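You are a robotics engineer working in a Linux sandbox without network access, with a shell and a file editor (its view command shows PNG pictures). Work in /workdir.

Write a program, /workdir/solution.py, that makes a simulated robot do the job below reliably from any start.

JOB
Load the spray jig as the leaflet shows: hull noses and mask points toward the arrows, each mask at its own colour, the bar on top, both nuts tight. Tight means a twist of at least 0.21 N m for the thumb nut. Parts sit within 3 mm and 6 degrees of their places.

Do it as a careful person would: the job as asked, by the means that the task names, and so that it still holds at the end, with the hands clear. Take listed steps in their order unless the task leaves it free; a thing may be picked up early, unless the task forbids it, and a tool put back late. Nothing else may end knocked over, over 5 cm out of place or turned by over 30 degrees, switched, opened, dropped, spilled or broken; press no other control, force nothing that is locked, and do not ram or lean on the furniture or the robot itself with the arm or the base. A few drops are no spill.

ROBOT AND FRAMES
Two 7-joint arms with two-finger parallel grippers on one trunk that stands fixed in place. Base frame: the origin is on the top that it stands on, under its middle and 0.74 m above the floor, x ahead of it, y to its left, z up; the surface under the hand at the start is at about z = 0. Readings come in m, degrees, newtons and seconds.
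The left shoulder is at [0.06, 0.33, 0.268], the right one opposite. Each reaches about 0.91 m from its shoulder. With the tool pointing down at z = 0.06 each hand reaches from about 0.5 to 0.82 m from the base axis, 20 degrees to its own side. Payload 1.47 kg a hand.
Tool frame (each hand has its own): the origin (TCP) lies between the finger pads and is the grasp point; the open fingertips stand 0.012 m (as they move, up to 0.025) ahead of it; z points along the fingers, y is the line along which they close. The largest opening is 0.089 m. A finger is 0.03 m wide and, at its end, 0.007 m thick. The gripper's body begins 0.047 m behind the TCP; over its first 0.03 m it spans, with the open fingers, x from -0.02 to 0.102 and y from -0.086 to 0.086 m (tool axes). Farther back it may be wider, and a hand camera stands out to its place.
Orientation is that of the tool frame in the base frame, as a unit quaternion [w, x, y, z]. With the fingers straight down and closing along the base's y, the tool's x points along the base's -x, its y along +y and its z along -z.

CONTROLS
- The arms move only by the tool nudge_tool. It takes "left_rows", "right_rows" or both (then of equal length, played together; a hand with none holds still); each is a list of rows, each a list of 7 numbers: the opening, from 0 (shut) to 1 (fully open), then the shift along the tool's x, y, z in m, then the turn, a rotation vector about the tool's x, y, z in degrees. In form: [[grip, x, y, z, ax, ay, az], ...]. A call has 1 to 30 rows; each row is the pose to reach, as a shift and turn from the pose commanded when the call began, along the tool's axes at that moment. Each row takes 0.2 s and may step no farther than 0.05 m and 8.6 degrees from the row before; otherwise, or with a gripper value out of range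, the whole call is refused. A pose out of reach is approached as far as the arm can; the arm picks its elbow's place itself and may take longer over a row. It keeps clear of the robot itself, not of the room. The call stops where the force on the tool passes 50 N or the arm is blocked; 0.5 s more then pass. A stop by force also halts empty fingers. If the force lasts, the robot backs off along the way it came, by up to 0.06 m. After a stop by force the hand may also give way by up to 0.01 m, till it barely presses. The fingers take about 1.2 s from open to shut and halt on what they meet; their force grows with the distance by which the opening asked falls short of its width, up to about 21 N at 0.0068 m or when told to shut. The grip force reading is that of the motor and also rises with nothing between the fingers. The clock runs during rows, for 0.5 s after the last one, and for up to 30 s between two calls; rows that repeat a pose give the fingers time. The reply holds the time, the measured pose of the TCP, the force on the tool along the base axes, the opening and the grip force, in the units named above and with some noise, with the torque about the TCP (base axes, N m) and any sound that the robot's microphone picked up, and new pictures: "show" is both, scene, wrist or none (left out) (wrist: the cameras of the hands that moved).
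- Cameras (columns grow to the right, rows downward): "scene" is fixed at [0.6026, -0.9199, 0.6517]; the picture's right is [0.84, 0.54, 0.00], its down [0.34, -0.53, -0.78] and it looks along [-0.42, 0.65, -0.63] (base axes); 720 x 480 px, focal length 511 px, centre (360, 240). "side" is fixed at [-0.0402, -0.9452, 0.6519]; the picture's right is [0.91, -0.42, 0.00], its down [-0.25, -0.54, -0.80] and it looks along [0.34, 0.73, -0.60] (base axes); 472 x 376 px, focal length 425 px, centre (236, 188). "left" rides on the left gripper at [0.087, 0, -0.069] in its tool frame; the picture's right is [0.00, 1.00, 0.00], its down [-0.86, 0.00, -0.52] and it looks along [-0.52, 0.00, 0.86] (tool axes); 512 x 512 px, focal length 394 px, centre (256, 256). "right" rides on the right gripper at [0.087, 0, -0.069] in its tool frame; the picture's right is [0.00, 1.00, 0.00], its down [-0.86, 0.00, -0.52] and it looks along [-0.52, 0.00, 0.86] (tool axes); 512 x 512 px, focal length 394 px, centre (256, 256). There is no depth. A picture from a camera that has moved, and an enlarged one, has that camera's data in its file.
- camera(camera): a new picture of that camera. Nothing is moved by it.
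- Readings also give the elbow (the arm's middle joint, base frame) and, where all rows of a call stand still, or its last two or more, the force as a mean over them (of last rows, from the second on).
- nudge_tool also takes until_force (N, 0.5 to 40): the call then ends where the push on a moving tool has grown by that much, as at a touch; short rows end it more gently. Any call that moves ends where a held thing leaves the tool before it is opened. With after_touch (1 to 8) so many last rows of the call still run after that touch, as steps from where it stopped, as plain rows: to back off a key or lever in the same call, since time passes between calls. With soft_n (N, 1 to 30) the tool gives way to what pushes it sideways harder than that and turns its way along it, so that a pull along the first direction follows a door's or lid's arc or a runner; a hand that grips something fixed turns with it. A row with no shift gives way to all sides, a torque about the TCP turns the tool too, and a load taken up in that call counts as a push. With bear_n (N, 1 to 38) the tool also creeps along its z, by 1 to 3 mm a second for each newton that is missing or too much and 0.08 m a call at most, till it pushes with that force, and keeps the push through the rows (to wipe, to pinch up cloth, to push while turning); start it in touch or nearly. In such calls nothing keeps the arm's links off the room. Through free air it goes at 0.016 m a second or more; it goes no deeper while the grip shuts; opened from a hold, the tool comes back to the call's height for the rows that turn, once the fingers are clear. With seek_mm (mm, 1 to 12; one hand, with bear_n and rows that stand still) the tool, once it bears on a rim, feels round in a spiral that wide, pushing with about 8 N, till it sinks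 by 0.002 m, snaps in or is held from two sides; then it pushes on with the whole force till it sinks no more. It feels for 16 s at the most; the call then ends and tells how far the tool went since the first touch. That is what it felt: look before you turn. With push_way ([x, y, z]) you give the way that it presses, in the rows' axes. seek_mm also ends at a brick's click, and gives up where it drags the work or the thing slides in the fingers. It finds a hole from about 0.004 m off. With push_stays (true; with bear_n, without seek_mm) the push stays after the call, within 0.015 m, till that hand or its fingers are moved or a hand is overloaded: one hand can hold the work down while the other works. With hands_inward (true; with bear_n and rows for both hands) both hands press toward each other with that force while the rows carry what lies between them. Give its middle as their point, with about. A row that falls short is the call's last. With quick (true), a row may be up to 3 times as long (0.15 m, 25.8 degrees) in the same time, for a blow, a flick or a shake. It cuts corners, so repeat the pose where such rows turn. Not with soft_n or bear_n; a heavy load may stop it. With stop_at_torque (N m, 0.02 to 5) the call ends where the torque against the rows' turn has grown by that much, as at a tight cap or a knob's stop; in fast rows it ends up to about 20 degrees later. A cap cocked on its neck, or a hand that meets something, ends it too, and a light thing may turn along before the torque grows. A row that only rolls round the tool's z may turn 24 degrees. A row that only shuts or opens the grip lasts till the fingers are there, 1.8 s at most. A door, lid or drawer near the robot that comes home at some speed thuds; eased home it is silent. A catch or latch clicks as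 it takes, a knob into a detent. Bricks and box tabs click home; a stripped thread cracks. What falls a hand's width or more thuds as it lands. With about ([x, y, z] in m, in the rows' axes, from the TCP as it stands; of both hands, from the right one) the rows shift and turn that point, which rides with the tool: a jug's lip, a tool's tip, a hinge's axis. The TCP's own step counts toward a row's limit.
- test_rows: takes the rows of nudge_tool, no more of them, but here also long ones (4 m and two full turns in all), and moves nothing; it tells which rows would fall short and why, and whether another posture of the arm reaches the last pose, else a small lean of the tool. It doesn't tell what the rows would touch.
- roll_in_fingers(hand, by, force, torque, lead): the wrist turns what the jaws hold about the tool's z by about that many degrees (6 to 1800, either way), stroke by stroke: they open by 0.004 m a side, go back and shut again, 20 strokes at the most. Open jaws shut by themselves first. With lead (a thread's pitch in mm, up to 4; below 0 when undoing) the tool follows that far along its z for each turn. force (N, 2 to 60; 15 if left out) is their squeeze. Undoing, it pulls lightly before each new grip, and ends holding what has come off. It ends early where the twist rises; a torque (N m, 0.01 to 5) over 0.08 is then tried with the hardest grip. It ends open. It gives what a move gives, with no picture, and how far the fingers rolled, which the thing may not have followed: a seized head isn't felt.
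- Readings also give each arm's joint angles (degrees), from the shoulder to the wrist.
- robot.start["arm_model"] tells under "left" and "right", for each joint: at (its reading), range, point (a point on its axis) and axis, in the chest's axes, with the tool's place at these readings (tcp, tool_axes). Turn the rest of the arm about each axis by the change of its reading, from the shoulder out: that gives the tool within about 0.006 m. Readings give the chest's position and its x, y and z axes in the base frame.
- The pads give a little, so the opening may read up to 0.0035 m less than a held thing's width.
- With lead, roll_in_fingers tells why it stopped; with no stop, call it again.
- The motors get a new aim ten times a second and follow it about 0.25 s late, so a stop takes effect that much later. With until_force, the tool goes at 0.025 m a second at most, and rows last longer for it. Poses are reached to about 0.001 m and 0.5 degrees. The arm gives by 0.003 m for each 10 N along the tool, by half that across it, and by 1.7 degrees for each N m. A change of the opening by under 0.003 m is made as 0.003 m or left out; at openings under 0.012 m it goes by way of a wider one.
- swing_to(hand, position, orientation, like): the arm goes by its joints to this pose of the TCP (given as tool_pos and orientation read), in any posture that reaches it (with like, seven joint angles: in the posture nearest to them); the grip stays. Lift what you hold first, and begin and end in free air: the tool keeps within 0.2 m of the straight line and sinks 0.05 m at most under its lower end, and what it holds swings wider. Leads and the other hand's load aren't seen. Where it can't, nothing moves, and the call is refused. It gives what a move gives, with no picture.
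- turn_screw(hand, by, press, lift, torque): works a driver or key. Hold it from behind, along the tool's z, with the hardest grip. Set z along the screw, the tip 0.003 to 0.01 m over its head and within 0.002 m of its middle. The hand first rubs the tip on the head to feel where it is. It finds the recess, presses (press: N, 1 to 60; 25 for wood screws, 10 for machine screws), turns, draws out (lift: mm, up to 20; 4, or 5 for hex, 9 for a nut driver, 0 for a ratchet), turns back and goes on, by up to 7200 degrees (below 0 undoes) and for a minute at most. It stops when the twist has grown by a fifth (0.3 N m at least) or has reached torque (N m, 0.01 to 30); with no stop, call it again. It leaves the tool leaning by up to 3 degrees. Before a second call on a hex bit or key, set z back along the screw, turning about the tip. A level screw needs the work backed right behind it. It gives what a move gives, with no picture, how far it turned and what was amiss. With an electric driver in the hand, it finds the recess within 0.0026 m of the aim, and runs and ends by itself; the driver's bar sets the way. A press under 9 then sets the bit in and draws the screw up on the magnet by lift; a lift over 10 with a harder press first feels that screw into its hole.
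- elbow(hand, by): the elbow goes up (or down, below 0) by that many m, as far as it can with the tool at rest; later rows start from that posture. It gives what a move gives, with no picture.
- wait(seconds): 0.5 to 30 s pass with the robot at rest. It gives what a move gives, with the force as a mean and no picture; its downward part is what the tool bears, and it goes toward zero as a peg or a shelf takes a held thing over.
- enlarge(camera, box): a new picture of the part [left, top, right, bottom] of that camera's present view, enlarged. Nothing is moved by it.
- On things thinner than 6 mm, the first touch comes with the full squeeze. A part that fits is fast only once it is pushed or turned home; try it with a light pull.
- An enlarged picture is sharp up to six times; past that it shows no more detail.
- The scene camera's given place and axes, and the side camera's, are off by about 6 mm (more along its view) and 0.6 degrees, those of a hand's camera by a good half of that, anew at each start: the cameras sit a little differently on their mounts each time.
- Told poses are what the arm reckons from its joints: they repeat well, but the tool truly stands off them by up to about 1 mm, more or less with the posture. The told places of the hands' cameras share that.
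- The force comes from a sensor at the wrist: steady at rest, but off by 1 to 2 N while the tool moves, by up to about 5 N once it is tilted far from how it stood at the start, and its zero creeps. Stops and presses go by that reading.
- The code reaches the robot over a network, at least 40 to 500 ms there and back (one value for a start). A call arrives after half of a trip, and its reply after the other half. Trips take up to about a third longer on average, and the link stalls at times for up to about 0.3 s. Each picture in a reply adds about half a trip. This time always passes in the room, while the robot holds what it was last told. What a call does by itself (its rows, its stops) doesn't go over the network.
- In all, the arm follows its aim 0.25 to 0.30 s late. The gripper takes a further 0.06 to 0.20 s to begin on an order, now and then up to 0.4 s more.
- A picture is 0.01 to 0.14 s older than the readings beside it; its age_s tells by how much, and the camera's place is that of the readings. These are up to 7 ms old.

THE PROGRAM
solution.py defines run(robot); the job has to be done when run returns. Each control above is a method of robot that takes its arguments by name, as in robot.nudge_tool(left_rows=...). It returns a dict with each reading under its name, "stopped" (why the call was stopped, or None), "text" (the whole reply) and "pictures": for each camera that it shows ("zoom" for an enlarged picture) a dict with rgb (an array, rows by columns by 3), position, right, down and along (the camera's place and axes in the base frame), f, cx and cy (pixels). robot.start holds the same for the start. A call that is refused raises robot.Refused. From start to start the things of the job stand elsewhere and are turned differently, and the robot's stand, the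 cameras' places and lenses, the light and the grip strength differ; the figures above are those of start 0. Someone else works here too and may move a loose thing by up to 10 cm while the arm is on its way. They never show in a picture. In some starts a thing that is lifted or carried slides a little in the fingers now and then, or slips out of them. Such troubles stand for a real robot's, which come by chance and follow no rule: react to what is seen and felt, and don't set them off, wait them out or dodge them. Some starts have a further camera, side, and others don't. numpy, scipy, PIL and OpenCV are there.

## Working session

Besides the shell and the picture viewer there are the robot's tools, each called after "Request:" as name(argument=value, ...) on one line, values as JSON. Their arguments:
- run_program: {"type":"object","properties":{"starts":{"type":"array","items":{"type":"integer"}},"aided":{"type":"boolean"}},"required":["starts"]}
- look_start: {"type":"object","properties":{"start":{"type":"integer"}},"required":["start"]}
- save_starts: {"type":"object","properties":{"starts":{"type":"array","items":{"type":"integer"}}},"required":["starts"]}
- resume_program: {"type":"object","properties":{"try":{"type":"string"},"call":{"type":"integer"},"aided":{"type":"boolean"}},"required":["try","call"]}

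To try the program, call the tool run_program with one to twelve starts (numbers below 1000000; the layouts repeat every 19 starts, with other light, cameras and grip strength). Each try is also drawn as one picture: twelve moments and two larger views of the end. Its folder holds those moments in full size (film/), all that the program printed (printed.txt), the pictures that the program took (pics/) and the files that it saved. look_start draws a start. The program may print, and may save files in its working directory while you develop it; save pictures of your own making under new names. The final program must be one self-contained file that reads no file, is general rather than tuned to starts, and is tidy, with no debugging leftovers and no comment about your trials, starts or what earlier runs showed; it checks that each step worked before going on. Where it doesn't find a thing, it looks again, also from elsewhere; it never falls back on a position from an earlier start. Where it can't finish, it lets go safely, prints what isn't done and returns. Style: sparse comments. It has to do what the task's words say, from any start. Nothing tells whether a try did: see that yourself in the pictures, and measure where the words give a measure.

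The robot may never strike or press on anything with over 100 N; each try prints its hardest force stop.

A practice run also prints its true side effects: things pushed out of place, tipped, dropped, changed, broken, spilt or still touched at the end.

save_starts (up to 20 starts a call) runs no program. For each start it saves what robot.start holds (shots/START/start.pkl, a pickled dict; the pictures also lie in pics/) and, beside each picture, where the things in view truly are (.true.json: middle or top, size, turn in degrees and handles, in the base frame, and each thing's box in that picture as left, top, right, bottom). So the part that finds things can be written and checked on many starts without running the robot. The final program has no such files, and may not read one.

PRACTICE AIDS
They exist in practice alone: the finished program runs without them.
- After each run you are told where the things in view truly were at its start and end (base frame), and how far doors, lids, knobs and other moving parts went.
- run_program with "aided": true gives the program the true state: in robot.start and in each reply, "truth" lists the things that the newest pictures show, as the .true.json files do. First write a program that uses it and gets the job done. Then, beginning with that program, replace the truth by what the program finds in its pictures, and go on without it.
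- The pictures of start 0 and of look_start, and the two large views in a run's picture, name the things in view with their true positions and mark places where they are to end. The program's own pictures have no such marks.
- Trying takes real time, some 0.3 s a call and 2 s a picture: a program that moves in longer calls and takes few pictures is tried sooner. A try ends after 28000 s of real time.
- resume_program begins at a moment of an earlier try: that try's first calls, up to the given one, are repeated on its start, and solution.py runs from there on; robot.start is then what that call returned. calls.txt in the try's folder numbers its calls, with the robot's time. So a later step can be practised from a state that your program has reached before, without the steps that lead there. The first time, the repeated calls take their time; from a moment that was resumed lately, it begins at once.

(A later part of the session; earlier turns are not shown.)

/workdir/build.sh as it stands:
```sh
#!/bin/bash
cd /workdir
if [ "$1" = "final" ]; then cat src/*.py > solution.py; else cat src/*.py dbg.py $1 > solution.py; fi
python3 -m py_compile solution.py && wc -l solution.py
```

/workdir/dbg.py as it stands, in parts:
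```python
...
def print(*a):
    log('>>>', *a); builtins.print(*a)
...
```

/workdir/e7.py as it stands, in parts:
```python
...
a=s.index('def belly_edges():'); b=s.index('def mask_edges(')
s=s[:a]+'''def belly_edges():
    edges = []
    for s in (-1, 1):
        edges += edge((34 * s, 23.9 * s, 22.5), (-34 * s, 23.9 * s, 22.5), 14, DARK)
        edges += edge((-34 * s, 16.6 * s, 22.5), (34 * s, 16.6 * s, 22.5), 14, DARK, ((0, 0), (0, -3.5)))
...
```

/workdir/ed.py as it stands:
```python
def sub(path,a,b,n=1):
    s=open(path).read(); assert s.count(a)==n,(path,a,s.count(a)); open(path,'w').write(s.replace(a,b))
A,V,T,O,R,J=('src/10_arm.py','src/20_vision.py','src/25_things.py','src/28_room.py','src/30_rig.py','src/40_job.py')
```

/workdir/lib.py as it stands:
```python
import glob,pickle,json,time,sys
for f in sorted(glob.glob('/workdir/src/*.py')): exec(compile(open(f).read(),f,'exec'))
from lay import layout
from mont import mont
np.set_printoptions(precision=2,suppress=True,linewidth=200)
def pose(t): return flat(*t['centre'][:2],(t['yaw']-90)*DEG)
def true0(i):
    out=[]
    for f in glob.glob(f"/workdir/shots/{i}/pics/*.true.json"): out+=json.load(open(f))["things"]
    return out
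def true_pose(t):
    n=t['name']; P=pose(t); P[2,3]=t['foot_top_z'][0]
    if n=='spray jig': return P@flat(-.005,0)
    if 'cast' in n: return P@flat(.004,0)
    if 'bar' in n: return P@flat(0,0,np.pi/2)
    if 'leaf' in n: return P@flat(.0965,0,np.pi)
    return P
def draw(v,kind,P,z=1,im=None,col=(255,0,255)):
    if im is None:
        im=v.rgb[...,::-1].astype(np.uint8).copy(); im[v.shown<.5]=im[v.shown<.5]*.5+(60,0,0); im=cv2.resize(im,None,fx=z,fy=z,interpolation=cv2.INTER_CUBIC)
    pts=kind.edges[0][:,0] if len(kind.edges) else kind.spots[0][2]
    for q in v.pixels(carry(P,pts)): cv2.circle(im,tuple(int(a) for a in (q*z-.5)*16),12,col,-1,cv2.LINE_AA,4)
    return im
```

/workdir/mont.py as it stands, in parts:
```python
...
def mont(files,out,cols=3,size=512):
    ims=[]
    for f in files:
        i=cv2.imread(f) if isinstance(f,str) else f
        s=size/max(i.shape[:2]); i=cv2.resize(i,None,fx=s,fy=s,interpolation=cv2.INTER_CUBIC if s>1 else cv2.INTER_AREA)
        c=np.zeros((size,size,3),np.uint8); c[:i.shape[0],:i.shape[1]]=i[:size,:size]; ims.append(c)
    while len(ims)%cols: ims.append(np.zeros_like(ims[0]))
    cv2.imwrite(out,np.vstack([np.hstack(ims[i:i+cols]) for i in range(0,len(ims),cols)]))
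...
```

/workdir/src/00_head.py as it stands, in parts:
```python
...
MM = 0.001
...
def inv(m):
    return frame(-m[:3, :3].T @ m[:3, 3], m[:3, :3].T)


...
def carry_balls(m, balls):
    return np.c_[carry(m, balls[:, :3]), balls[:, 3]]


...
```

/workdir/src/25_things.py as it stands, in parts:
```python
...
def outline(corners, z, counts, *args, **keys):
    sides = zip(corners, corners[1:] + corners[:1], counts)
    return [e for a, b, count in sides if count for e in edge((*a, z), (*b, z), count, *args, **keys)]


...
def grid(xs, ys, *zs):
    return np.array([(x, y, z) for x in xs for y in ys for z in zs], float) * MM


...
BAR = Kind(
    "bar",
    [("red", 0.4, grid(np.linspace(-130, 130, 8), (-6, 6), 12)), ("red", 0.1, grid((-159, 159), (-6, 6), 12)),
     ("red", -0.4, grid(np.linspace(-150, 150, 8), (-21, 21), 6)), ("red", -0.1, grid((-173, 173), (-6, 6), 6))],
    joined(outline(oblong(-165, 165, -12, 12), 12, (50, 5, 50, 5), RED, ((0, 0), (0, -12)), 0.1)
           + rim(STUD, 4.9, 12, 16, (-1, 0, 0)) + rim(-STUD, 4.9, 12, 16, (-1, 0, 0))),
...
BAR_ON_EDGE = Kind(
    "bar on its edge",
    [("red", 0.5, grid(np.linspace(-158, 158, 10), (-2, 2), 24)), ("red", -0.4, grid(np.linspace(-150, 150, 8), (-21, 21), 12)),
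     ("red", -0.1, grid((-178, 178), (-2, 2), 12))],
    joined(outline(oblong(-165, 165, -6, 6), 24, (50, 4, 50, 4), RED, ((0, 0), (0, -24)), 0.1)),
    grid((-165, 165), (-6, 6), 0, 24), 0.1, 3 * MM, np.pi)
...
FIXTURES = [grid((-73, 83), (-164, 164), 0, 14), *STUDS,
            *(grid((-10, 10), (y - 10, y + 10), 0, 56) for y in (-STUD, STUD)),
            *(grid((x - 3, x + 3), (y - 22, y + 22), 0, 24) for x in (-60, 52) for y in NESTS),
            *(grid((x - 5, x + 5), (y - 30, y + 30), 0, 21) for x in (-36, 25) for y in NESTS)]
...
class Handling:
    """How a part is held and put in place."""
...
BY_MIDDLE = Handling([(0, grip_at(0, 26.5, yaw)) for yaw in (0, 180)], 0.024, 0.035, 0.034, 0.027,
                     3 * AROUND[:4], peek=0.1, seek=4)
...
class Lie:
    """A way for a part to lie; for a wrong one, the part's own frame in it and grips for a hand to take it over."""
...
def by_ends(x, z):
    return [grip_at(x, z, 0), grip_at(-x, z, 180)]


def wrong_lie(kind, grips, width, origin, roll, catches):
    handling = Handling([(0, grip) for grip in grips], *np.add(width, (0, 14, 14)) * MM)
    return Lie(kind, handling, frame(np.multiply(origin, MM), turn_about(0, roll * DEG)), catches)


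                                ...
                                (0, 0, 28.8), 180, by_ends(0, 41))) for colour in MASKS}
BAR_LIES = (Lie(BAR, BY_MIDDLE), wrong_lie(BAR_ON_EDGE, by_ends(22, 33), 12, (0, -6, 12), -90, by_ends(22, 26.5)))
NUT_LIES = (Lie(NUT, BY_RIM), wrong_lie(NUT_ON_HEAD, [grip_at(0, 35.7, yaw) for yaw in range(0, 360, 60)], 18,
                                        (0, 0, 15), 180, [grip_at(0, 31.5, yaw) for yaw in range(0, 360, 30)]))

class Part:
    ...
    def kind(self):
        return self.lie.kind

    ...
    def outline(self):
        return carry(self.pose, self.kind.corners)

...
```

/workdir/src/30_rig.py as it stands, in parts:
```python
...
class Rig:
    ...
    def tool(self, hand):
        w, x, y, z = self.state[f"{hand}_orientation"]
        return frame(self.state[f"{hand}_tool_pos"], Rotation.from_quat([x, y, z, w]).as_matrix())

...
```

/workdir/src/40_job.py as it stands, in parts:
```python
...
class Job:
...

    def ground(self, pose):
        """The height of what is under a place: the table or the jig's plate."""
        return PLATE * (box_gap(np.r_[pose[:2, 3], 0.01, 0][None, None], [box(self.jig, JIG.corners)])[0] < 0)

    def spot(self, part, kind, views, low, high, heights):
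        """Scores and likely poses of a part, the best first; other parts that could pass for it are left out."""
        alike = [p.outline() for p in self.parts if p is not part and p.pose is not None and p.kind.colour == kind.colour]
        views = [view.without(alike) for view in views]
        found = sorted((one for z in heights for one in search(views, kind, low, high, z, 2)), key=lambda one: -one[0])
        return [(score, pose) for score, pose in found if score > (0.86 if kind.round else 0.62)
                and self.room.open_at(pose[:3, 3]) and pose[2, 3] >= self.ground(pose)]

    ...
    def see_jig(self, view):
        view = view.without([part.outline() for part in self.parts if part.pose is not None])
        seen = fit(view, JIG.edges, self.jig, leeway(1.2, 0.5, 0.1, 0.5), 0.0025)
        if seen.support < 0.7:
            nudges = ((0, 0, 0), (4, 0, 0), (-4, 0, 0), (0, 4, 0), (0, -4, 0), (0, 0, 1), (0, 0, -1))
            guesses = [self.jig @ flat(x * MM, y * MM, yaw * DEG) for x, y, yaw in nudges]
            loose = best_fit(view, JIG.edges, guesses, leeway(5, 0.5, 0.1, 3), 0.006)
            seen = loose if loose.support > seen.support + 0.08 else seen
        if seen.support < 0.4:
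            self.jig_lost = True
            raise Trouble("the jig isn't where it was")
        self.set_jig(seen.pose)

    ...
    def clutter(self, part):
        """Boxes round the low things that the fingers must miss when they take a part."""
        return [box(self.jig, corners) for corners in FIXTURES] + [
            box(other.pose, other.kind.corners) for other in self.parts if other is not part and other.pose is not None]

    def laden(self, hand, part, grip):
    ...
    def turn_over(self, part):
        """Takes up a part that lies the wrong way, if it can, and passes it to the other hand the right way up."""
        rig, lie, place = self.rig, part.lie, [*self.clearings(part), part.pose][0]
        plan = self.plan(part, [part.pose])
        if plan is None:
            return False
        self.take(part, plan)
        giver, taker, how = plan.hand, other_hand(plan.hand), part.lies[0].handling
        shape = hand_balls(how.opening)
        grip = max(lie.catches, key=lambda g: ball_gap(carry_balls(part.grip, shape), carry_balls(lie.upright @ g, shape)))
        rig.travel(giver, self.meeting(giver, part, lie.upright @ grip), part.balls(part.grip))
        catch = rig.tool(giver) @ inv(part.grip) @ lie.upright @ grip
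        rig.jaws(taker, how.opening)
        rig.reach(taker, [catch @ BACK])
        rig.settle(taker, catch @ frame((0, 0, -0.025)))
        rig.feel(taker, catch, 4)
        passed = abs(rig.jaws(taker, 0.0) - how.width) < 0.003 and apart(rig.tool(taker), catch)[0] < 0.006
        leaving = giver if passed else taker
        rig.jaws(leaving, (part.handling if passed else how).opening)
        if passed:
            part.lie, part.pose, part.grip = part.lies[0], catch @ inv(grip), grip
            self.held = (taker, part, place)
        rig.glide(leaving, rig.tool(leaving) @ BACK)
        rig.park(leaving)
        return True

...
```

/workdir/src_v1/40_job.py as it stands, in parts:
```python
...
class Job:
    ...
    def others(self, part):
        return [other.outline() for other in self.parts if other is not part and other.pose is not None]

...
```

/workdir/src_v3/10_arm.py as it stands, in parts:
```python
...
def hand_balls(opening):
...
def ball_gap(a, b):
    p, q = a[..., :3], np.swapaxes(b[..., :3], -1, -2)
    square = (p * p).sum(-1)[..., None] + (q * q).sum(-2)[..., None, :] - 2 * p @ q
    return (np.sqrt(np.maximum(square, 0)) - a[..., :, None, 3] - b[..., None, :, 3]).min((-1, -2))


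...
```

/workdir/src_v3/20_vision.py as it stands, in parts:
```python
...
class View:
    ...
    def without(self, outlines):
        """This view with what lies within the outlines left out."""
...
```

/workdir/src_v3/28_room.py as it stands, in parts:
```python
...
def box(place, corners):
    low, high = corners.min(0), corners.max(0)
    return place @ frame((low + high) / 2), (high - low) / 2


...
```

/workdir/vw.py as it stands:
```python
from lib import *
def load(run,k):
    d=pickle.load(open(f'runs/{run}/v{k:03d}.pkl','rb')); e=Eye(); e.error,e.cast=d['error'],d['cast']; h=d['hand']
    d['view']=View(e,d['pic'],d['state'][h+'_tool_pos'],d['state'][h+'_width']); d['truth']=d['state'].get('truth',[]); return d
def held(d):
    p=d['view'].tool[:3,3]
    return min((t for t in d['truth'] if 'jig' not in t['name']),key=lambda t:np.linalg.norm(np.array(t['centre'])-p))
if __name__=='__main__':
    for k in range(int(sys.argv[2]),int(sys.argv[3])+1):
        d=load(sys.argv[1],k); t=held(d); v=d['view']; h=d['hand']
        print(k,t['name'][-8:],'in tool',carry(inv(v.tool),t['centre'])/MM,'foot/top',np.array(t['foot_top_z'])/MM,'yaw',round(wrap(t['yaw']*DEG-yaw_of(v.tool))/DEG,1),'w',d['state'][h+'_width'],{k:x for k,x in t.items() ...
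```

View /workdir/v/a.png

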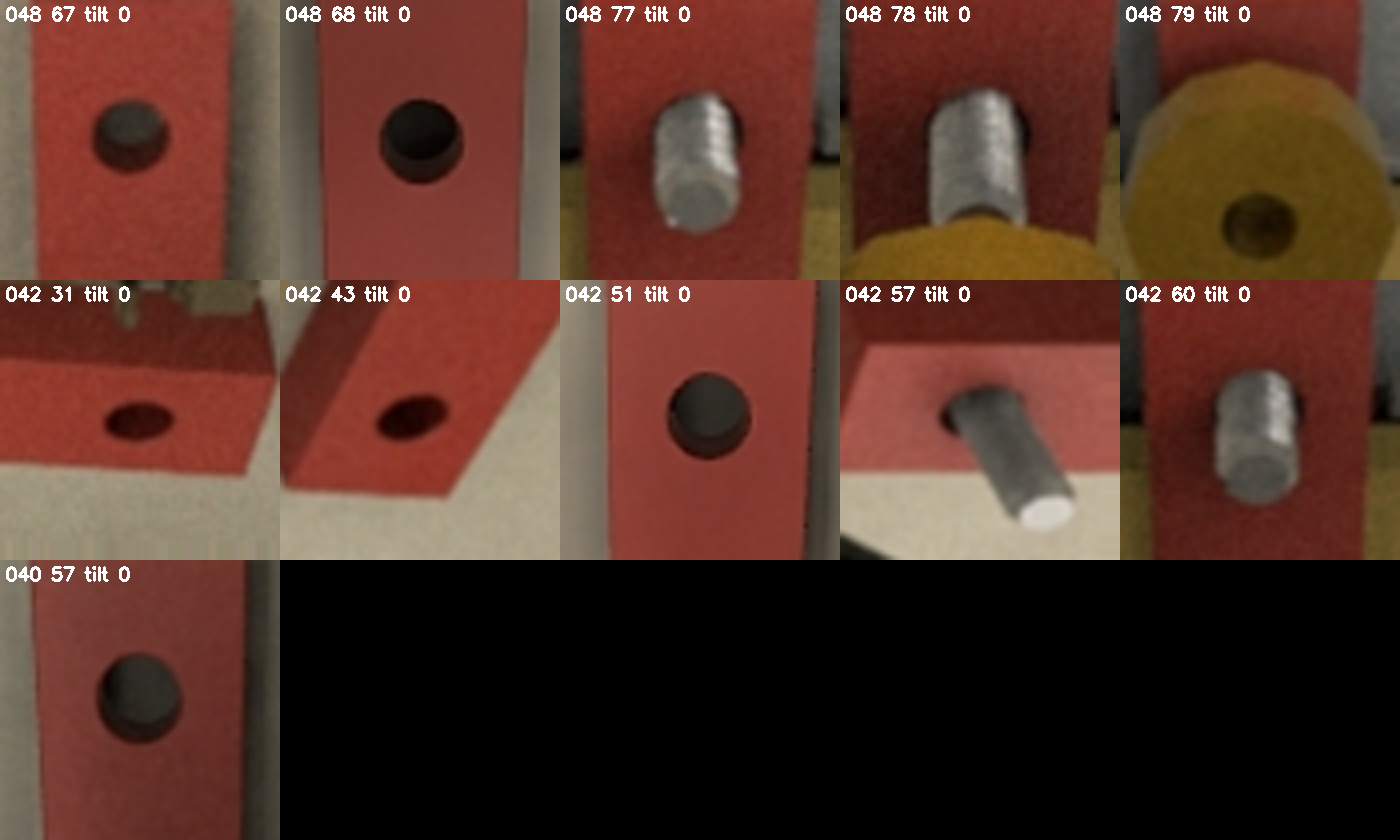

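```bash
cd /workdir && export OMP_NUM_THREADS=1 OPENBLAS_NUM_THREADS=1; cat > t55.py <<'E'
from vw import *
ims=[]
for run,k0 in (('040_start77',57),('041_start77',1)):
    for f in sorted(glob.glob(f'runs/{run}/v*.pkl'))[k0-1:k0+13]:
        k=int(f[-7:-4]); d=load(run,k); v=d['view']
        print(run,k,[(t['centre'],t['yaw'],t['tilt'],t['foot_top_z']) for t in d['truth'] if t['name']=='clamp bar'])
        if run[:3]=='041' and k in (1,5,6,7,8,12): ims.append(v.rgb[...,::-1].astype(np.uint8))
mont(ims,'v/a.png',3,512)
E
python3 t55.py
```

```text
040_start77 57 [([0.446, 0.08, 0.006], -92.0, 0, [0.0, 0.012])]
040_start77 58 [([0.446, 0.08, 0.006], -92.0, 0, [0.0, 0.012])]
040_start77 59 []
040_start77 60 []
040_start77 61 []
040_start77 62 []
040_start77 63 []
040_start77 64 []
040_start77 65 []
040_start77 66 []
040_start77 67 []
040_start77 68 []
040_start77 69 []
040_start77 70 []
041_start77 1 []
041_start77 2 []
041_start77 3 []
041_start77 4 []
041_start77 5 []
041_start77 6 []
041_start77 7 []
041_start77 8 []
041_start77 9 [([0.442, 0.052, 0.11], -90.0, 180, [0.104, 0.116])]
041_start77 10 [([0.316, 0.08, 0.125], -90.0, 179, [0.117, 0.132])]
041_start77 11 [([0.316, 0.08, 0.097], -90.0, 180, [0.089, 0.104])]
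041_start77 12 [([0.318, 0.08, 0.063], -90.0, 180, [0.057, 0.069])]
```

View /workdir/v/a.png

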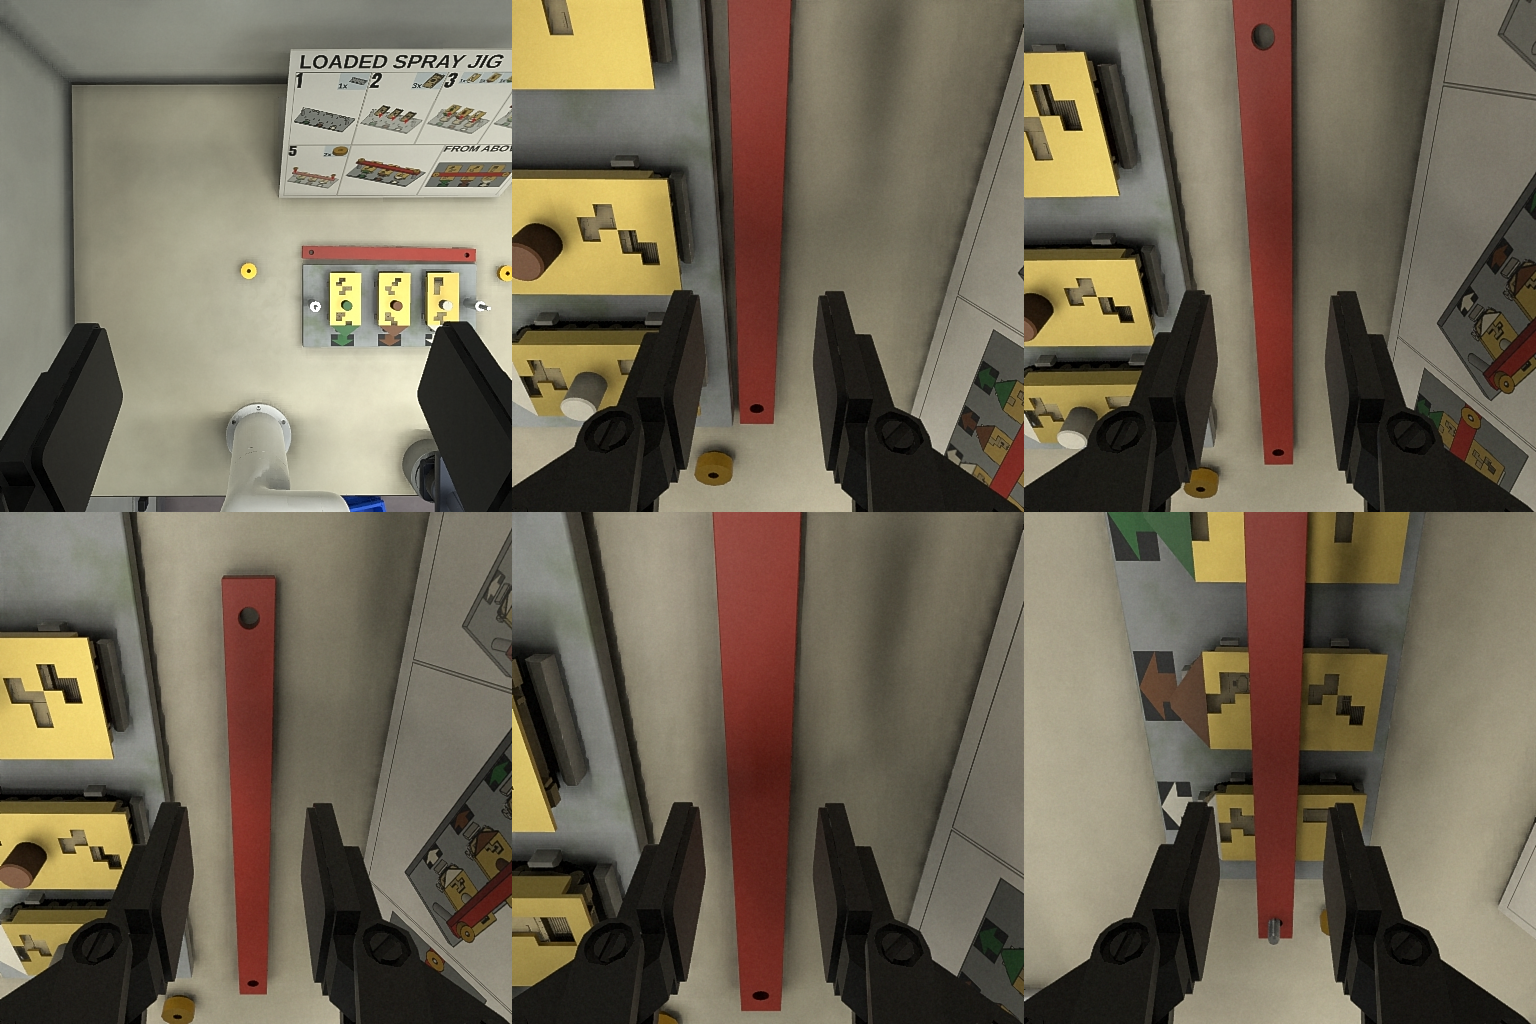

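```bash
cd /workdir && cat > e8.py <<'E'
from ed import *
sub(T,'''def wrong_lie(kind, grips, width, origin, roll, catches):
    handling = Handling([(0, grip) for grip in grips], *np.add(width, (0, 14, 14)) * MM)
''','''def wrong_lie(kind, grips, width, origin, roll, catches, peek=0.0):
    handling = Handling([(0, grip) for grip in grips], *np.add(width, (0, 14, 14)) * MM, peek=peek)
''')
sub(T,'''BAR_LIES = (Lie(BAR, BY_MIDDLE), wrong_lie(BAR_ON_EDGE, by_ends(22, 33), 12, (0, -6, 12), -90, by_ends(22, 26.5)))
''','''BAR_LIES = (Lie(BAR, BY_MIDDLE),
            wrong_lie(BAR_ON_EDGE, by_ends(22, 33), 12, (0, -6, 12), -90, by_ends(22, 26.5), peek=0.09))
''')
sub(T,'''    [("red", 0.5, grid(np.linspace(-158, 158, 10), (-2, 2), 24)), ("red", -0.4, grid(np.linspace(-150, 150, 8), (-21, 21), 12)),
     ("red", -0.1, grid((-178, 178), (-2, 2), 12))],
''','''    [("red", 0.4, grid(np.linspace(-130, 130, 8), (-2, 2), 24)), ("red", 0.1, grid((-159, 159), (-2, 2), 24)),
     ("red", -0.4, grid(np.linspace(-150, 150, 8), (-21, 21), 12)), ("red", -0.1, grid((-178, 178), (-2, 2), 12))],
''')
sub(J,'''        alike = [p.outline() for p in self.parts if p is not part and p.pose is not None and p.kind.colour == kind.colour]
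        views = [view.without(alike) for view in views]
''','''        alike = [other.outline() for other in self.others(part) if other.kind.colour == kind.colour]
        views = [view.without(alike) for view in views]
''')
sub(J,'''    def ground(self, pose):''','''    def others(self, part=None):
        return [other for other in self.parts if other is not part and other.pose is not None]

    def ground(self, pose):''')
sub(J,'''[part.outline() for part in self.parts if part.pose is not None]''','''[part.outline() for part in self.others()]''')
sub(J,'''        return [box(self.jig, corners) for corners in FIXTURES] + [
            box(other.pose, other.kind.corners) for other in self.parts if other is not part and other.pose is not None]
''','''        return ([box(self.jig, corners) for corners in FIXTURES]
                + [box(other.pose, other.kind.corners) for other in self.others(part)])
''')
sub(J,'''        shape = hand_balls(how.opening)
        grip = max(lie.catches, key=lambda g: ball_gap(carry_balls(part.grip, shape), carry_balls(lie.upright @ g, shape)))
''','''        shape, holding = hand_balls(how.opening), inv(lie.upright) @ part.grip
        grip = max(lie.catches, key=lambda grip: ball_gap(carry_balls(holding, shape), carry_balls(grip, shape)))
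''')
sub(J,'''        catch = rig.tool(giver) @ inv(part.grip) @ lie.upright @ grip
''','''        catch = rig.tool(giver) @ inv(holding) @ grip
''')
E
python3 e8.py; awk 'length>120{print FILENAME": "FNR": "$0}' src/*.py; ./build.sh
```

```text
1981 solution.py
```

Request:
run_program(starts=[108,109,110,111,112,113,114,115,116,117,118,119], aided=true)

```text
start 108: the program ran to its end; ended at 1008 s after 435 calls; force stops 0; side effects: none; picture: runs/049_start108/film.png
truly, at the start (base frame, m): spray jig middle [0.235, 0.068, 0.041], turned -99.0 degrees; plain sand casting middle [0.296, 0.321, 0.011], turned -87.0 degrees; green spray mask middle [0.293, -0.367, 0.015], turned 48.0 degrees; plain sand casting middle [0.299, 0.422, 0.011], turned 84.0 degrees; brown spray mask middle [0.351, -0.161, 0.015], turned -88.0 degrees; plain sand casting middle [0.374, 0.52, 0.011], turned -56.0 degrees; white spray mask middle [0.202, -0.235, 0.015], turned 91.0 degrees; clamp bar middle [0.396, 0.16, 0.006], turned 91.0 degrees; thumb nut middle [0.397, 0.374, 0.008], turned 47.0 degrees; thumb nut middle [0.395, -0.232, 0.008], turned -53.0 degrees; spray jig leaflet middle [0.59, 0.097, 0.133], turned -99.0 degrees; green paint jar middle [0.656, -0.24, 0.036], turned -102.0 degrees; brown paint jar middle [0.668, -0.315, 0.036], turned -88.0 degrees; white paint jar middle [0.656, -0.39, 0.036], turned -74.0 degrees
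truly, at the end (base frame, m): spray jig middle [0.235, 0.068, 0.041], turned -99.0 degrees; plain sand casting middle [0.244, 0.067, 0.025], turned -98.0 degrees; green spray mask middle [0.253, 0.158, 0.042], turned -98.0 degrees; plain sand casting middle [0.257, 0.156, 0.025], turned -98.0 degrees; brown spray mask middle [0.239, 0.068, 0.042], turned -98.0 degrees; plain sand casting middle [0.23, -0.022, 0.025], turned -99.0 degrees; white spray mask middle [0.227, -0.022, 0.042], turned -98.0 degrees; clamp bar middle [0.241, 0.068, 0.063], turned 81.0 degrees; thumb nut middle [0.262, 0.214, 0.076], turned 23.0 degrees; thumb nut middle [0.218, -0.079, 0.076], turned 15.0 degrees
load: stopped in row 5 (left hand): the held thing left the tool; the commanded pose is now the measured one
load: stopped in row 4 (left hand): the held thing left the tool; the commanded pose is now the measured one
load: stopped in row 5 (right hand): the held thing left the tool; the commanded pose is now the measured one
The jig is loaded and both nuts are tight.

start 109: the program ran to its end; ended at 1085 s after 488 calls; force stops 0; side effects: none; picture: runs/049_start109/film.png
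truly, at the start (base frame, m): spray jig middle [0.262, 0.18, 0.041], turned -90.0 degrees; plain sand casting middle [0.435, 0.578, 0.011], turned -156.0 degrees; green spray mask middle [0.416, -0.302, 0.015], turned -21.0 degrees; brown spray mask middle [0.162, -0.049, 0.015], turned -91.0 degrees; plain sand casting middle [0.276, 0.505, 0.011], turned 144.0 degrees; white spray mask middle [0.381, -0.165, 0.015], turned 62.0 degrees; clamp bar middle [0.372, 0.159, 0.006], turned -91.0 degrees; thumb nut middle [0.387, 0.42, 0.008], turned 145.0 degrees; thumb nut middle [0.437, -0.071, 0.008], turned 110.0 degrees; spray jig leaflet middle [0.545, 0.195, 0.133], turned -90.0 degrees; green paint jar middle [0.606, -0.14, 0.036], turned -102.0 degrees; brown paint jar middle [0.618, -0.215, 0.036], turned -88.0 degrees; white paint jar middle [0.606, -0.29, 0.036], turned -74.0 degrees
truly, at the end (base frame, m): spray jig middle [0.262, 0.18, 0.041], turned -90.0 degrees; plain sand casting middle [0.271, 0.271, 0.025], turned -90.0 degrees; green spray mask middle [0.267, 0.271, 0.042], turned -90.0 degrees; plain sand casting middle [0.272, 0.181, 0.025], turned -90.0 degrees; brown spray mask middle [0.267, 0.181, 0.042], turned -90.0 degrees; plain sand casting middle [0.272, 0.091, 0.025], turned -90.0 degrees; white spray mask middle [0.267, 0.091, 0.042], turned -90.0 degrees; clamp bar middle [0.268, 0.181, 0.063], turned -90.0 degrees; thumb nut middle [0.267, 0.032, 0.076], turned 39.0 degrees; thumb nut middle [0.267, 0.328, 0.076], turned 89.0 degrees
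load: stopped in row 5 (left hand): the held thing left the tool; the commanded pose is now the measured one
load: stopped in row 5 (right hand): the held thing left the tool; the commanded pose is now the measured one
load: the bar on its edge lies otherwise than planned for
load: the bar on its edge had to be slid clear
load: the bar on its edge lies otherwise than planned for
load: the bar had to be turned over
The jig is loaded and both nuts are tight.

start 110: the program ran to its end; ended at 1077 s after 430 calls; force stops 0; side effects: none; picture: runs/049_start110/film.png
truly, at the start (base frame, m): spray jig middle [0.262, 0.13, 0.041], turned -90.0 degrees; plain sand casting middle [0.207, 0.358, 0.011], turned 102.0 degrees; green spray mask middle [0.251, -0.334, 0.015], turned 144.0 degrees; plain sand casting middle [0.259, 0.457, 0.011], turned -61.0 degrees; brown spray mask middle [0.438, -0.177, 0.015], turned -13.0 degrees; plain sand casting middle [0.214, 0.589, 0.011], turned 61.0 degrees; white spray mask middle [0.076, -0.195, 0.015], turned 109.0 degrees; clamp bar middle [0.392, 0.136, 0.006], turned -84.0 degrees; thumb nut middle [0.365, 0.382, 0.008], turned 68.0 degrees; thumb nut middle [0.412, -0.075, 0.008], turned -103.0 degrees; spray jig leaflet middle [0.55, 0.214, 0.133], turned -86.0 degrees; green paint jar middle [0.606, -0.19, 0.036], turned -102.0 degrees; brown paint jar middle [0.618, -0.265, 0.036], turned -88.0 degrees; white paint jar middle [0.606, -0.34, 0.036], turned -74.0 degrees
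truly, at the end (base frame, m): spray jig middle [0.262, 0.13, 0.041], turned -90.0 degrees; plain sand casting middle [0.272, 0.131, 0.025], turned -90.0 degrees; green spray mask middle [0.267, 0.221, 0.042], turned -90.0 degrees; plain sand casting middle [0.272, 0.221, 0.025], turned -90.0 degrees; brown spray mask middle [0.267, 0.131, 0.042], turned -90.0 degrees; plain sand casting middle [0.271, 0.04, 0.025], turned -90.0 degrees; white spray mask middle [0.267, 0.04, 0.042], turned -91.0 degrees; clamp bar middle [0.268, 0.129, 0.063], turned -90.0 degrees; thumb nut middle [0.266, -0.018, 0.076], turned -35.0 degrees; thumb nut middle [0.267, 0.278, 0.076], turned -118.0 degrees
load: the hull has been moved
the green mask stopped 4 mm above its place
the green mask stopped 4 mm above its place
The jig is loaded and both nuts are tight.

start 111: the program ran to its end; ended at 958 s after 356 calls; force stops 0; side effects: none; picture: runs/049_start111/film.png
truly, at the start (base frame, m): spray jig middle [0.312, 0.18, 0.041], turned -90.0 degrees; plain sand casting middle [0.186, 0.42, 0.011], turned -68.0 degrees; green spray mask middle [0.439, -0.245, 0.015], turned -91.0 degrees; plain sand casting middle [0.526, 0.504, 0.011], turned 179.0 degrees; brown spray mask middle [0.187, -0.054, 0.015], turned 95.0 degrees; plain sand casting middle [0.321, 0.527, 0.011], turned 4.0 degrees; white spray mask middle [0.209, -0.15, 0.015], turned 90.0 degrees; clamp bar middle [0.438, 0.17, 0.006], turned -95.0 degrees; thumb nut middle [0.382, 0.404, 0.008], turned -167.0 degrees; thumb nut middle [0.403, -0.179, 0.008], turned -5.0 degrees; spray jig leaflet middle [0.613, 0.181, 0.133], turned -90.0 degrees; green paint jar middle [0.656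, -0.14, 0.036], turned -102.0 degrees; brown paint jar middle [0.668, -0.215, 0.036], turned -88.0 degrees; white paint jar middle [0.656, -0.29, 0.036], turned -74.0 degrees
truly, at the end (base frame, m): spray jig middle [0.312, 0.18, 0.041], turned -90.0 degrees; plain sand casting middle [0.322, 0.27, 0.025], turned -90.0 degrees; green spray mask middle [0.318, 0.271, 0.042], turned -90.0 degrees; plain sand casting middle [0.32, 0.09, 0.025], turned -90.0 degrees; brown spray mask middle [0.317, 0.18, 0.042], turned -90.0 degrees; plain sand casting middle [0.321, 0.18, 0.025], turned -90.0 degrees; white spray mask middle [0.317, 0.091, 0.042], turned -90.0 degrees; clamp bar middle [0.317, 0.181, 0.063], turned -90.0 degrees; thumb nut middle [0.316, 0.032, 0.076], turned 88.0 degrees; thumb nut middle [0.317, 0.328, 0.076], turned 60.0 degrees
The jig is loaded and both nuts are tight.

start 112: the program ran to its end; ended at 1113 s after 384 calls; force stops 0; side effects: none; picture: runs/049_start112/film.png
truly, at the start (base frame, m): spray jig middle [0.262, 0.18, 0.041], turned -90.0 degrees; plain sand casting middle [0.47, 0.471, 0.011], turned 110.0 degrees; green spray mask middle [0.28, -0.273, 0.015], turned -1.0 degrees; brown spray mask middle [0.331, -0.047, 0.015], turned -84.0 degrees; plain sand casting middle [0.215, 0.699, 0.011], turned -132.0 degrees; white spray mask middle [0.241, -0.126, 0.015], turned 91.0 degrees; clamp bar middle [0.403, 0.202, 0.006], turned -87.0 degrees; thumb nut middle [0.26, 0.396, 0.008], turned 109.0 degrees; thumb nut middle [0.442, -0.133, 0.008], turned 169.0 degrees; spray jig leaflet middle [0.549, 0.181, 0.133], turned -86.0 degrees; green paint jar middle [0.606, -0.14, 0.036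], turned -102.0 degrees; brown paint jar middle [0.618, -0.215, 0.036], turned -88.0 degrees; white paint jar middle [0.606, -0.29, 0.036], turned -74.0 degrees
truly, at the end (base frame, m): spray jig middle [0.262, 0.18, 0.041], turned -90.0 degrees; plain sand casting middle [0.271, 0.271, 0.025], turned -90.0 degrees; green spray mask middle [0.267, 0.271, 0.042], turned -90.0 degrees; plain sand casting middle [0.271, 0.18, 0.025], turned -90.0 degrees; brown spray mask middle [0.267, 0.18, 0.042], turned -90.0 degrees; plain sand casting middle [0.269, 0.09, 0.025], turned -90.0 degrees; white spray mask middle [0.265, 0.09, 0.042], turned -91.0 degrees; clamp bar middle [0.267, 0.18, 0.063], turned -90.0 degrees; thumb nut middle [0.267, 0.328, 0.076], turned 80.0 degrees; thumb nut middle [0.267, 0.032, 0.076], turned 154.0 degrees
The jig is loaded and both nuts are tight.

start 113: the program ran to its end; ended at 1138 s after 528 calls; force stops 0; side effects: none; picture: runs/049_start113/film.png
truly, at the start (base frame, m): spray jig middle [0.312, 0.13, 0.041], turned -90.0 degrees; plain sand casting middle [0.388, 0.364, 0.011], turned 86.0 degrees; green spray mask middle [0.301, -0.368, 0.015], turned -12.0 degrees; plain sand casting middle [0.159, 0.405, 0.011], turned -81.0 degrees; brown spray mask middle [0.339, -0.123, 0.015], turned -103.0 degrees; plain sand casting middle [0.331, 0.557, 0.011], turned -31.0 degrees; white spray mask middle [0.502, -0.235, 0.015], turned -104.0 degrees; clamp bar middle [0.437, 0.05, 0.006], turned -89.0 degrees; thumb nut middle [0.423, 0.451, 0.008], turned -122.0 degrees; thumb nut middle [0.506, -0.119, 0.008], turned 172.0 degrees; spray jig leaflet middle [0.615, 0.13, 0.133], turned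 -90.0 degrees; green paint jar middle [0.656, -0.19, 0.036], turned -102.0 degrees
truly, at the end (base frame, m): spray jig middle [0.312, 0.13, 0.041], turned -90.0 degrees; plain sand casting middle [0.322, 0.22, 0.025], turned -90.0 degrees; green spray mask middle [0.318, 0.221, 0.042], turned -90.0 degrees; plain sand casting middle [0.321, 0.13, 0.025], turned -90.0 degrees; brown spray mask middle [0.317, 0.13, 0.042], turned -90.0 degrees; plain sand casting middle [0.322, 0.04, 0.025], turned -90.0 degrees; white spray mask middle [0.318, 0.04, 0.042], turned -90.0 degrees; clamp bar middle [0.317, 0.129, 0.063], turned -90.0 degrees; thumb nut middle [0.317, 0.278, 0.076], turned -143.0 degrees; thumb nut middle [0.317, -0.018, 0.076], turned -113.0 degrees
the hull stopped 8 mm above its place
the hull stopped 10 mm above its place
the hull stopped 7 mm above its place
the hull stopped 7 mm above its place
the hull stopped 8 mm above its place
the hull stopped 6 mm above its place
load: the hull doesn't go in
letting go: stopped in row 4 (left hand): the held thing left the tool; the commanded pose is now the measured one
fasten: stopped in row 5 (left hand): the held thing left the tool; the commanded pose is now the measured one
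fasten: the upturned nut lies otherwise than planned for
fasten: the nut had to be turned over
The jig is loaded and both nuts are tight.

start 114: the program ran to its end; ended at 892 s after 372 calls; force stops 0; side effects: none; picture: runs/049_start114/film.png
truly, at the start (base frame, m): spray jig middle [0.312, -0.12, 0.041], turned -90.0 degrees; plain sand casting middle [0.11, 0.092, 0.011], turned 95.0 degrees; green spray mask middle [0.187, -0.541, 0.015], turned -60.0 degrees; plain sand casting middle [0.364, 0.204, 0.011], turned -166.0 degrees; brown spray mask middle [0.252, -0.363, 0.015], turned -63.0 degrees; plain sand casting middle [0.17, 0.232, 0.011], turned -178.0 degrees; white spray mask middle [0.409, -0.533, 0.015], turned 1.0 degrees; clamp bar middle [0.448, -0.053, 0.006], turned -83.0 degrees; thumb nut middle [0.542, 0.167, 0.008], turned -79.0 degrees; thumb nut middle [0.389, -0.419, 0.008], turned 30.0 degrees; spray jig leaflet middle [0.607, -0.121, 0.133], turned -86.0 degrees; green paint jar middle [0.656, -0.44, 0.036], turned -102.0 degrees
truly, at the end (base frame, m): spray jig middle [0.312, -0.12, 0.041], turned -90.0 degrees; plain sand casting middle [0.32, -0.029, 0.025], turned -90.0 degrees; green spray mask middle [0.316, -0.029, 0.042], turned -90.0 degrees; plain sand casting middle [0.321, -0.21, 0.025], turned -90.0 degrees; brown spray mask middle [0.318, -0.12, 0.042], turned -90.0 degrees; plain sand casting middle [0.321, -0.119, 0.025], turned -90.0 degrees; white spray mask middle [0.318, -0.21, 0.042], turned -90.0 degrees; clamp bar middle [0.317, -0.12, 0.063], turned -90.0 degrees; thumb nut middle [0.317, -0.268, 0.076], turned 180.0 degrees; thumb nut middle [0.317, 0.028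, 0.076], turned 105.0 degrees
The jig is loaded and both nuts are tight.

start 115: the program ran to its end; ended at 999 s after 401 calls; force stops 0; side effects: none; picture: runs/049_start115/film.png
truly, at the start (base frame, m): spray jig middle [0.312, 0.08, 0.041], turned -90.0 degrees; plain sand casting middle [0.514, 0.414, 0.011], turned 90.0 degrees; green spray mask middle [0.242, -0.318, 0.015], turned -30.0 degrees; plain sand casting middle [0.241, 0.362, 0.011], turned -49.0 degrees; brown spray mask middle [0.257, -0.179, 0.015], turned 2.0 degrees; plain sand casting middle [0.423, 0.557, 0.011], turned 86.0 degrees; white spray mask middle [0.352, -0.253, 0.015], turned 12.0 degrees; clamp bar middle [0.446, 0.08, 0.006], turned -92.0 degrees; thumb nut middle [0.379, 0.348, 0.008], turned -71.0 degrees; thumb nut middle [0.373, -0.143, 0.008], turned 57.0 degrees; spray jig leaflet middle [0.615, 0.08, 0.133], turned -90.0 degrees; green paint jar middle [0.656, -0.24, 0.036], turned -102.0 degrees
truly, at the end (base frame, m): spray jig middle [0.312, 0.08, 0.041], turned -90.0 degrees; plain sand casting middle [0.322, -0.01, 0.025], turned -90.0 degrees; green spray mask middle [0.317, 0.17, 0.042], turned -90.0 degrees; plain sand casting middle [0.322, 0.08, 0.025], turned -90.0 degrees; brown spray mask middle [0.318, 0.08, 0.042], turned -90.0 degrees; plain sand casting middle [0.321, 0.169, 0.025], turned -90.0 degrees; white spray mask middle [0.317, -0.01, 0.042], turned -91.0 degrees; clamp bar middle [0.316, 0.079, 0.063], turned -90.0 degrees; thumb nut middle [0.317, 0.228, 0.076], turned -84.0 degrees; thumb nut middle [0.317, -0.068, 0.076], turned 45.0 degrees
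load: stopped in row 5 (left hand): the held thing left the tool; the commanded pose is now the measured one
The jig is loaded and both nuts are tight.

start 116: the program ran to its end; ended at 977 s after 400 calls; force stops 0; side effects: none; picture: runs/049_start116/film.png
truly, at the start (base frame, m): spray jig middle [0.215, 0.16, 0.041], turned -86.0 degrees; plain sand casting middle [0.38, 0.245, 0.011], turned -175.0 degrees; green spray mask middle [0.204, -0.342, 0.015], turned 115.0 degrees; plain sand casting middle [0.377, 0.547, 0.011], turned 98.0 degrees; brown spray mask middle [0.289, -0.081, 0.015], turned -90.0 degrees; plain sand casting middle [0.249, 0.577, 0.011], turned -123.0 degrees; white spray mask middle [0.338, -0.202, 0.015], turned 86.0 degrees; clamp bar middle [0.441, 0.18, 0.006], turned -90.0 degrees; thumb nut middle [0.436, 0.392, 0.008], turned -85.0 degrees; thumb nut middle [0.504, -0.125, 0.008], turned 126.0 degrees; spray jig leaflet middle [0.588, 0.191, 0.133], turned -93.0 degrees; green paint jar middle [0.656, -0.14, 0.036], turned -102.0 degrees; brown paint jar middle [0.668, -0.215, 0.036], turned -88.0 degrees; white paint jar middle [0.656, -0.29, 0.036], turned -74.0 degrees
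truly, at the end (base frame, m): spray jig middle [0.215, 0.16, 0.041], turned -86.0 degrees; plain sand casting middle [0.219, 0.251, 0.025], turned -86.0 degrees; green spray mask middle [0.214, 0.251, 0.042], turned -86.0 degrees; plain sand casting middle [0.231, 0.071, 0.025], turned -86.0 degrees; brown spray mask middle [0.22, 0.161, 0.042], turned -86.0 degrees; plain sand casting middle [0.224, 0.161, 0.025], turned -86.0 degrees; white spray mask middle [0.226, 0.07, 0.042], turned -86.0 degrees; clamp bar middle [0.22, 0.16, 0.063], turned -86.0 degrees; thumb nut middle [0.23, 0.013, 0.076], turned -175.0 degrees; thumb nut middle [0.21, 0.308, 0.076], turned 116.0 degrees
load: the green mask had to be put down on the way
The jig is loaded and both nuts are tight.

start 117: the program ran to its end; ended at 1911 s after 982 calls; force stops 0; side effects: none; picture: runs/049_start117/film.png
truly, at the start (base frame, m): spray jig middle [0.262, 0.13, 0.041], turned -90.0 degrees; plain sand casting middle [0.261, 0.406, 0.011], turned -145.0 degrees; green spray mask middle [0.406, -0.323, 0.015], turned 51.0 degrees; plain sand casting middle [0.112, 0.479, 0.011], turned 28.0 degrees; brown spray mask middle [0.196, -0.111, 0.015], turned -82.0 degrees; plain sand casting middle [0.396, 0.508, 0.011], turned -14.0 degrees; white spray mask middle [0.307, -0.2, 0.015], turned 91.0 degrees; clamp bar middle [0.391, 0.13, 0.006], turned -90.0 degrees; thumb nut middle [0.385, 0.417, 0.008], turned 173.0 degrees; thumb nut middle [0.413, -0.083, 0.008], turned -18.0 degrees; spray jig leaflet middle [0.524, 0.189, 0.133], turned -88.0 degrees; green paint jar middle [0.606, -0.19, 0.036], turned -102.0 degrees; brown paint jar middle [0.618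, -0.265, 0.036], turned -88.0 degrees; white paint jar middle [0.606, -0.34, 0.036], turned -74.0 degrees
truly, at the end (base frame, m): spray jig middle [0.262, 0.13, 0.041], turned -90.0 degrees; plain sand casting middle [0.271, 0.13, 0.025], turned -90.0 degrees; green spray mask middle [0.267, 0.22, 0.042], turned -90.0 degrees; plain sand casting middle [0.271, 0.22, 0.025], turned -90.0 degrees; brown spray mask middle [0.267, 0.129, 0.042], turned -90.0 degrees; plain sand casting middle [0.271, 0.04, 0.025], turned -90.0 degrees; white spray mask middle [0.267, 0.039, 0.042], turned -90.0 degrees; clamp bar middle [0.267, 0.131, 0.063], turned -90.0 degrees; thumb nut middle [0.266, -0.018, 0.076], turned 66.0 degrees; thumb nut middle [0.259, -0.704, 0.015], turned -111.0 degrees
load: the hull isn't where it was
fasten: the nut has slipped out
fasten: the nut isn't in sight
fasten: the nut isn't in sight
fasten: the nut isn't in sight
fasten: the nut isn't in sight
fasten: the nut isn't in sight
fasten: the nut isn't in sight
fasten: the nut isn't in sight
fasten: the nut isn't in sight
fasten: the nut isn't in sight
fasten: the nut isn't in sight
fasten: the nut isn't in sight
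fasten: the nut isn't in sight
fasten: the nut isn't in sight
fasten: the nut isn't in sight
fasten: the nut isn't in sight
fasten: the nut isn't in sight
fasten: the nut isn't in sight
fasten: the nut isn't in sight
fasten: the nut isn't in sight
Giving up: fasten failed 20 times
Not done: nut not in place

start 118: the program ran to its end; ended at 1149 s after 449 calls; force stops 0; side effects: none; picture: runs/049_start118/film.png
truly, at the start (base frame, m): spray jig middle [0.312, 0.18, 0.041], turned -90.0 degrees; plain sand casting middle [0.302, 0.429, 0.011], turned -79.0 degrees; green spray mask middle [0.175, -0.251, 0.015], turned 41.0 degrees; plain sand casting middle [0.306, 0.515, 0.011], turned -103.0 degrees; brown spray mask middle [0.192, -0.056, 0.015], turned -82.0 degrees; plain sand casting middle [0.261, 0.667, 0.011], turned 10.0 degrees; white spray mask middle [0.331, -0.154, 0.015], turned 92.0 degrees; clamp bar middle [0.44, 0.129, 0.006], turned -92.0 degrees; thumb nut middle [0.447, 0.397, 0.008], turned -105.0 degrees; thumb nut middle [0.29, -0.051, 0.008], turned -164.0 degrees; spray jig leaflet middle [0.594, 0.166, 0.133], turned -88.0 degrees; green paint jar middle [0.656, -0.14, 0.036], turned -102.0 degrees; brown paint jar middle [0.668, -0.215, 0.036], turned -88.0 degrees
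truly, at the end (base frame, m): spray jig middle [0.311, 0.18, 0.041], turned -90.0 degrees; plain sand casting middle [0.321, 0.18, 0.025], turned -90.0 degrees; green spray mask middle [0.316, 0.271, 0.042], turned -90.0 degrees; plain sand casting middle [0.32, 0.27, 0.025], turned -90.0 degrees; brown spray mask middle [0.317, 0.18, 0.042], turned -90.0 degrees; plain sand casting middle [0.32, 0.09, 0.025], turned -90.0 degrees; white spray mask middle [0.316, 0.09, 0.042], turned -90.0 degrees; clamp bar middle [0.316, 0.18, 0.063], turned -90.0 degrees; thumb nut middle [0.316, 0.328, 0.076], turned -120.0 degrees; thumb nut middle [0.317, 0.032, 0.076], turned -179.0 degrees
load: stopped in row 6 (left hand): the held thing left the tool; the commanded pose is now the measured one
load: stopped (left hand): the held thing left the tool; the commanded pose is now the measured one
load: the hull lies otherwise than planned for
load: swing_to was refused: it found no way there; nothing moved
load: the left hand fell short
The jig is loaded and both nuts are tight.

start 119: the program ran to its end; ended at 1075 s after 398 calls; force stops 0; side effects: none; picture: runs/049_start119/film.png
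truly, at the start (base frame, m): spray jig middle [0.312, -0.12, 0.041], turned -90.0 degrees; plain sand casting middle [0.116, 0.043, 0.011], turned -76.0 degrees; green spray mask middle [0.145, -0.546, 0.015], turned -64.0 degrees; plain sand casting middle [0.278, 0.237, 0.011], turned -61.0 degrees; brown spray mask middle [0.294, -0.357, 0.015], turned -86.0 degrees; plain sand casting middle [0.422, 0.313, 0.011], turned 167.0 degrees; white spray mask middle [0.296, -0.482, 0.015], turned 128.0 degrees; clamp bar middle [0.452, -0.16, 0.006], turned -91.0 degrees; thumb nut middle [0.489, 0.135, 0.008], turned -150.0 degrees; thumb nut middle [0.45, -0.395, 0.008], turned -24.0 degrees; spray jig leaflet middle [0.6, -0.144, 0.133], turned -95.0 degrees
truly, at the end (base frame, m): spray jig middle [0.312, -0.12, 0.041], turned -90.0 degrees; plain sand casting middle [0.321, -0.119, 0.025], turned -90.0 degrees; green spray mask middle [0.317, -0.029, 0.042], turned -90.0 degrees; plain sand casting middle [0.321, -0.029, 0.025], turned -90.0 degrees; brown spray mask middle [0.317, -0.119, 0.042], turned -90.0 degrees; plain sand casting middle [0.322, -0.21, 0.025], turned -90.0 degrees; white spray mask middle [0.317, -0.209, 0.042], turned -90.0 degrees; clamp bar middle [0.318, -0.119, 0.063], turned -90.0 degrees; thumb nut middle [0.317, -0.268, 0.076], turned 104.0 degrees; thumb nut middle [0.316, 0.028, 0.076], turned 51.0 degrees
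load: the hull isn't where it was
The jig is loaded and both nuts are tight.
```

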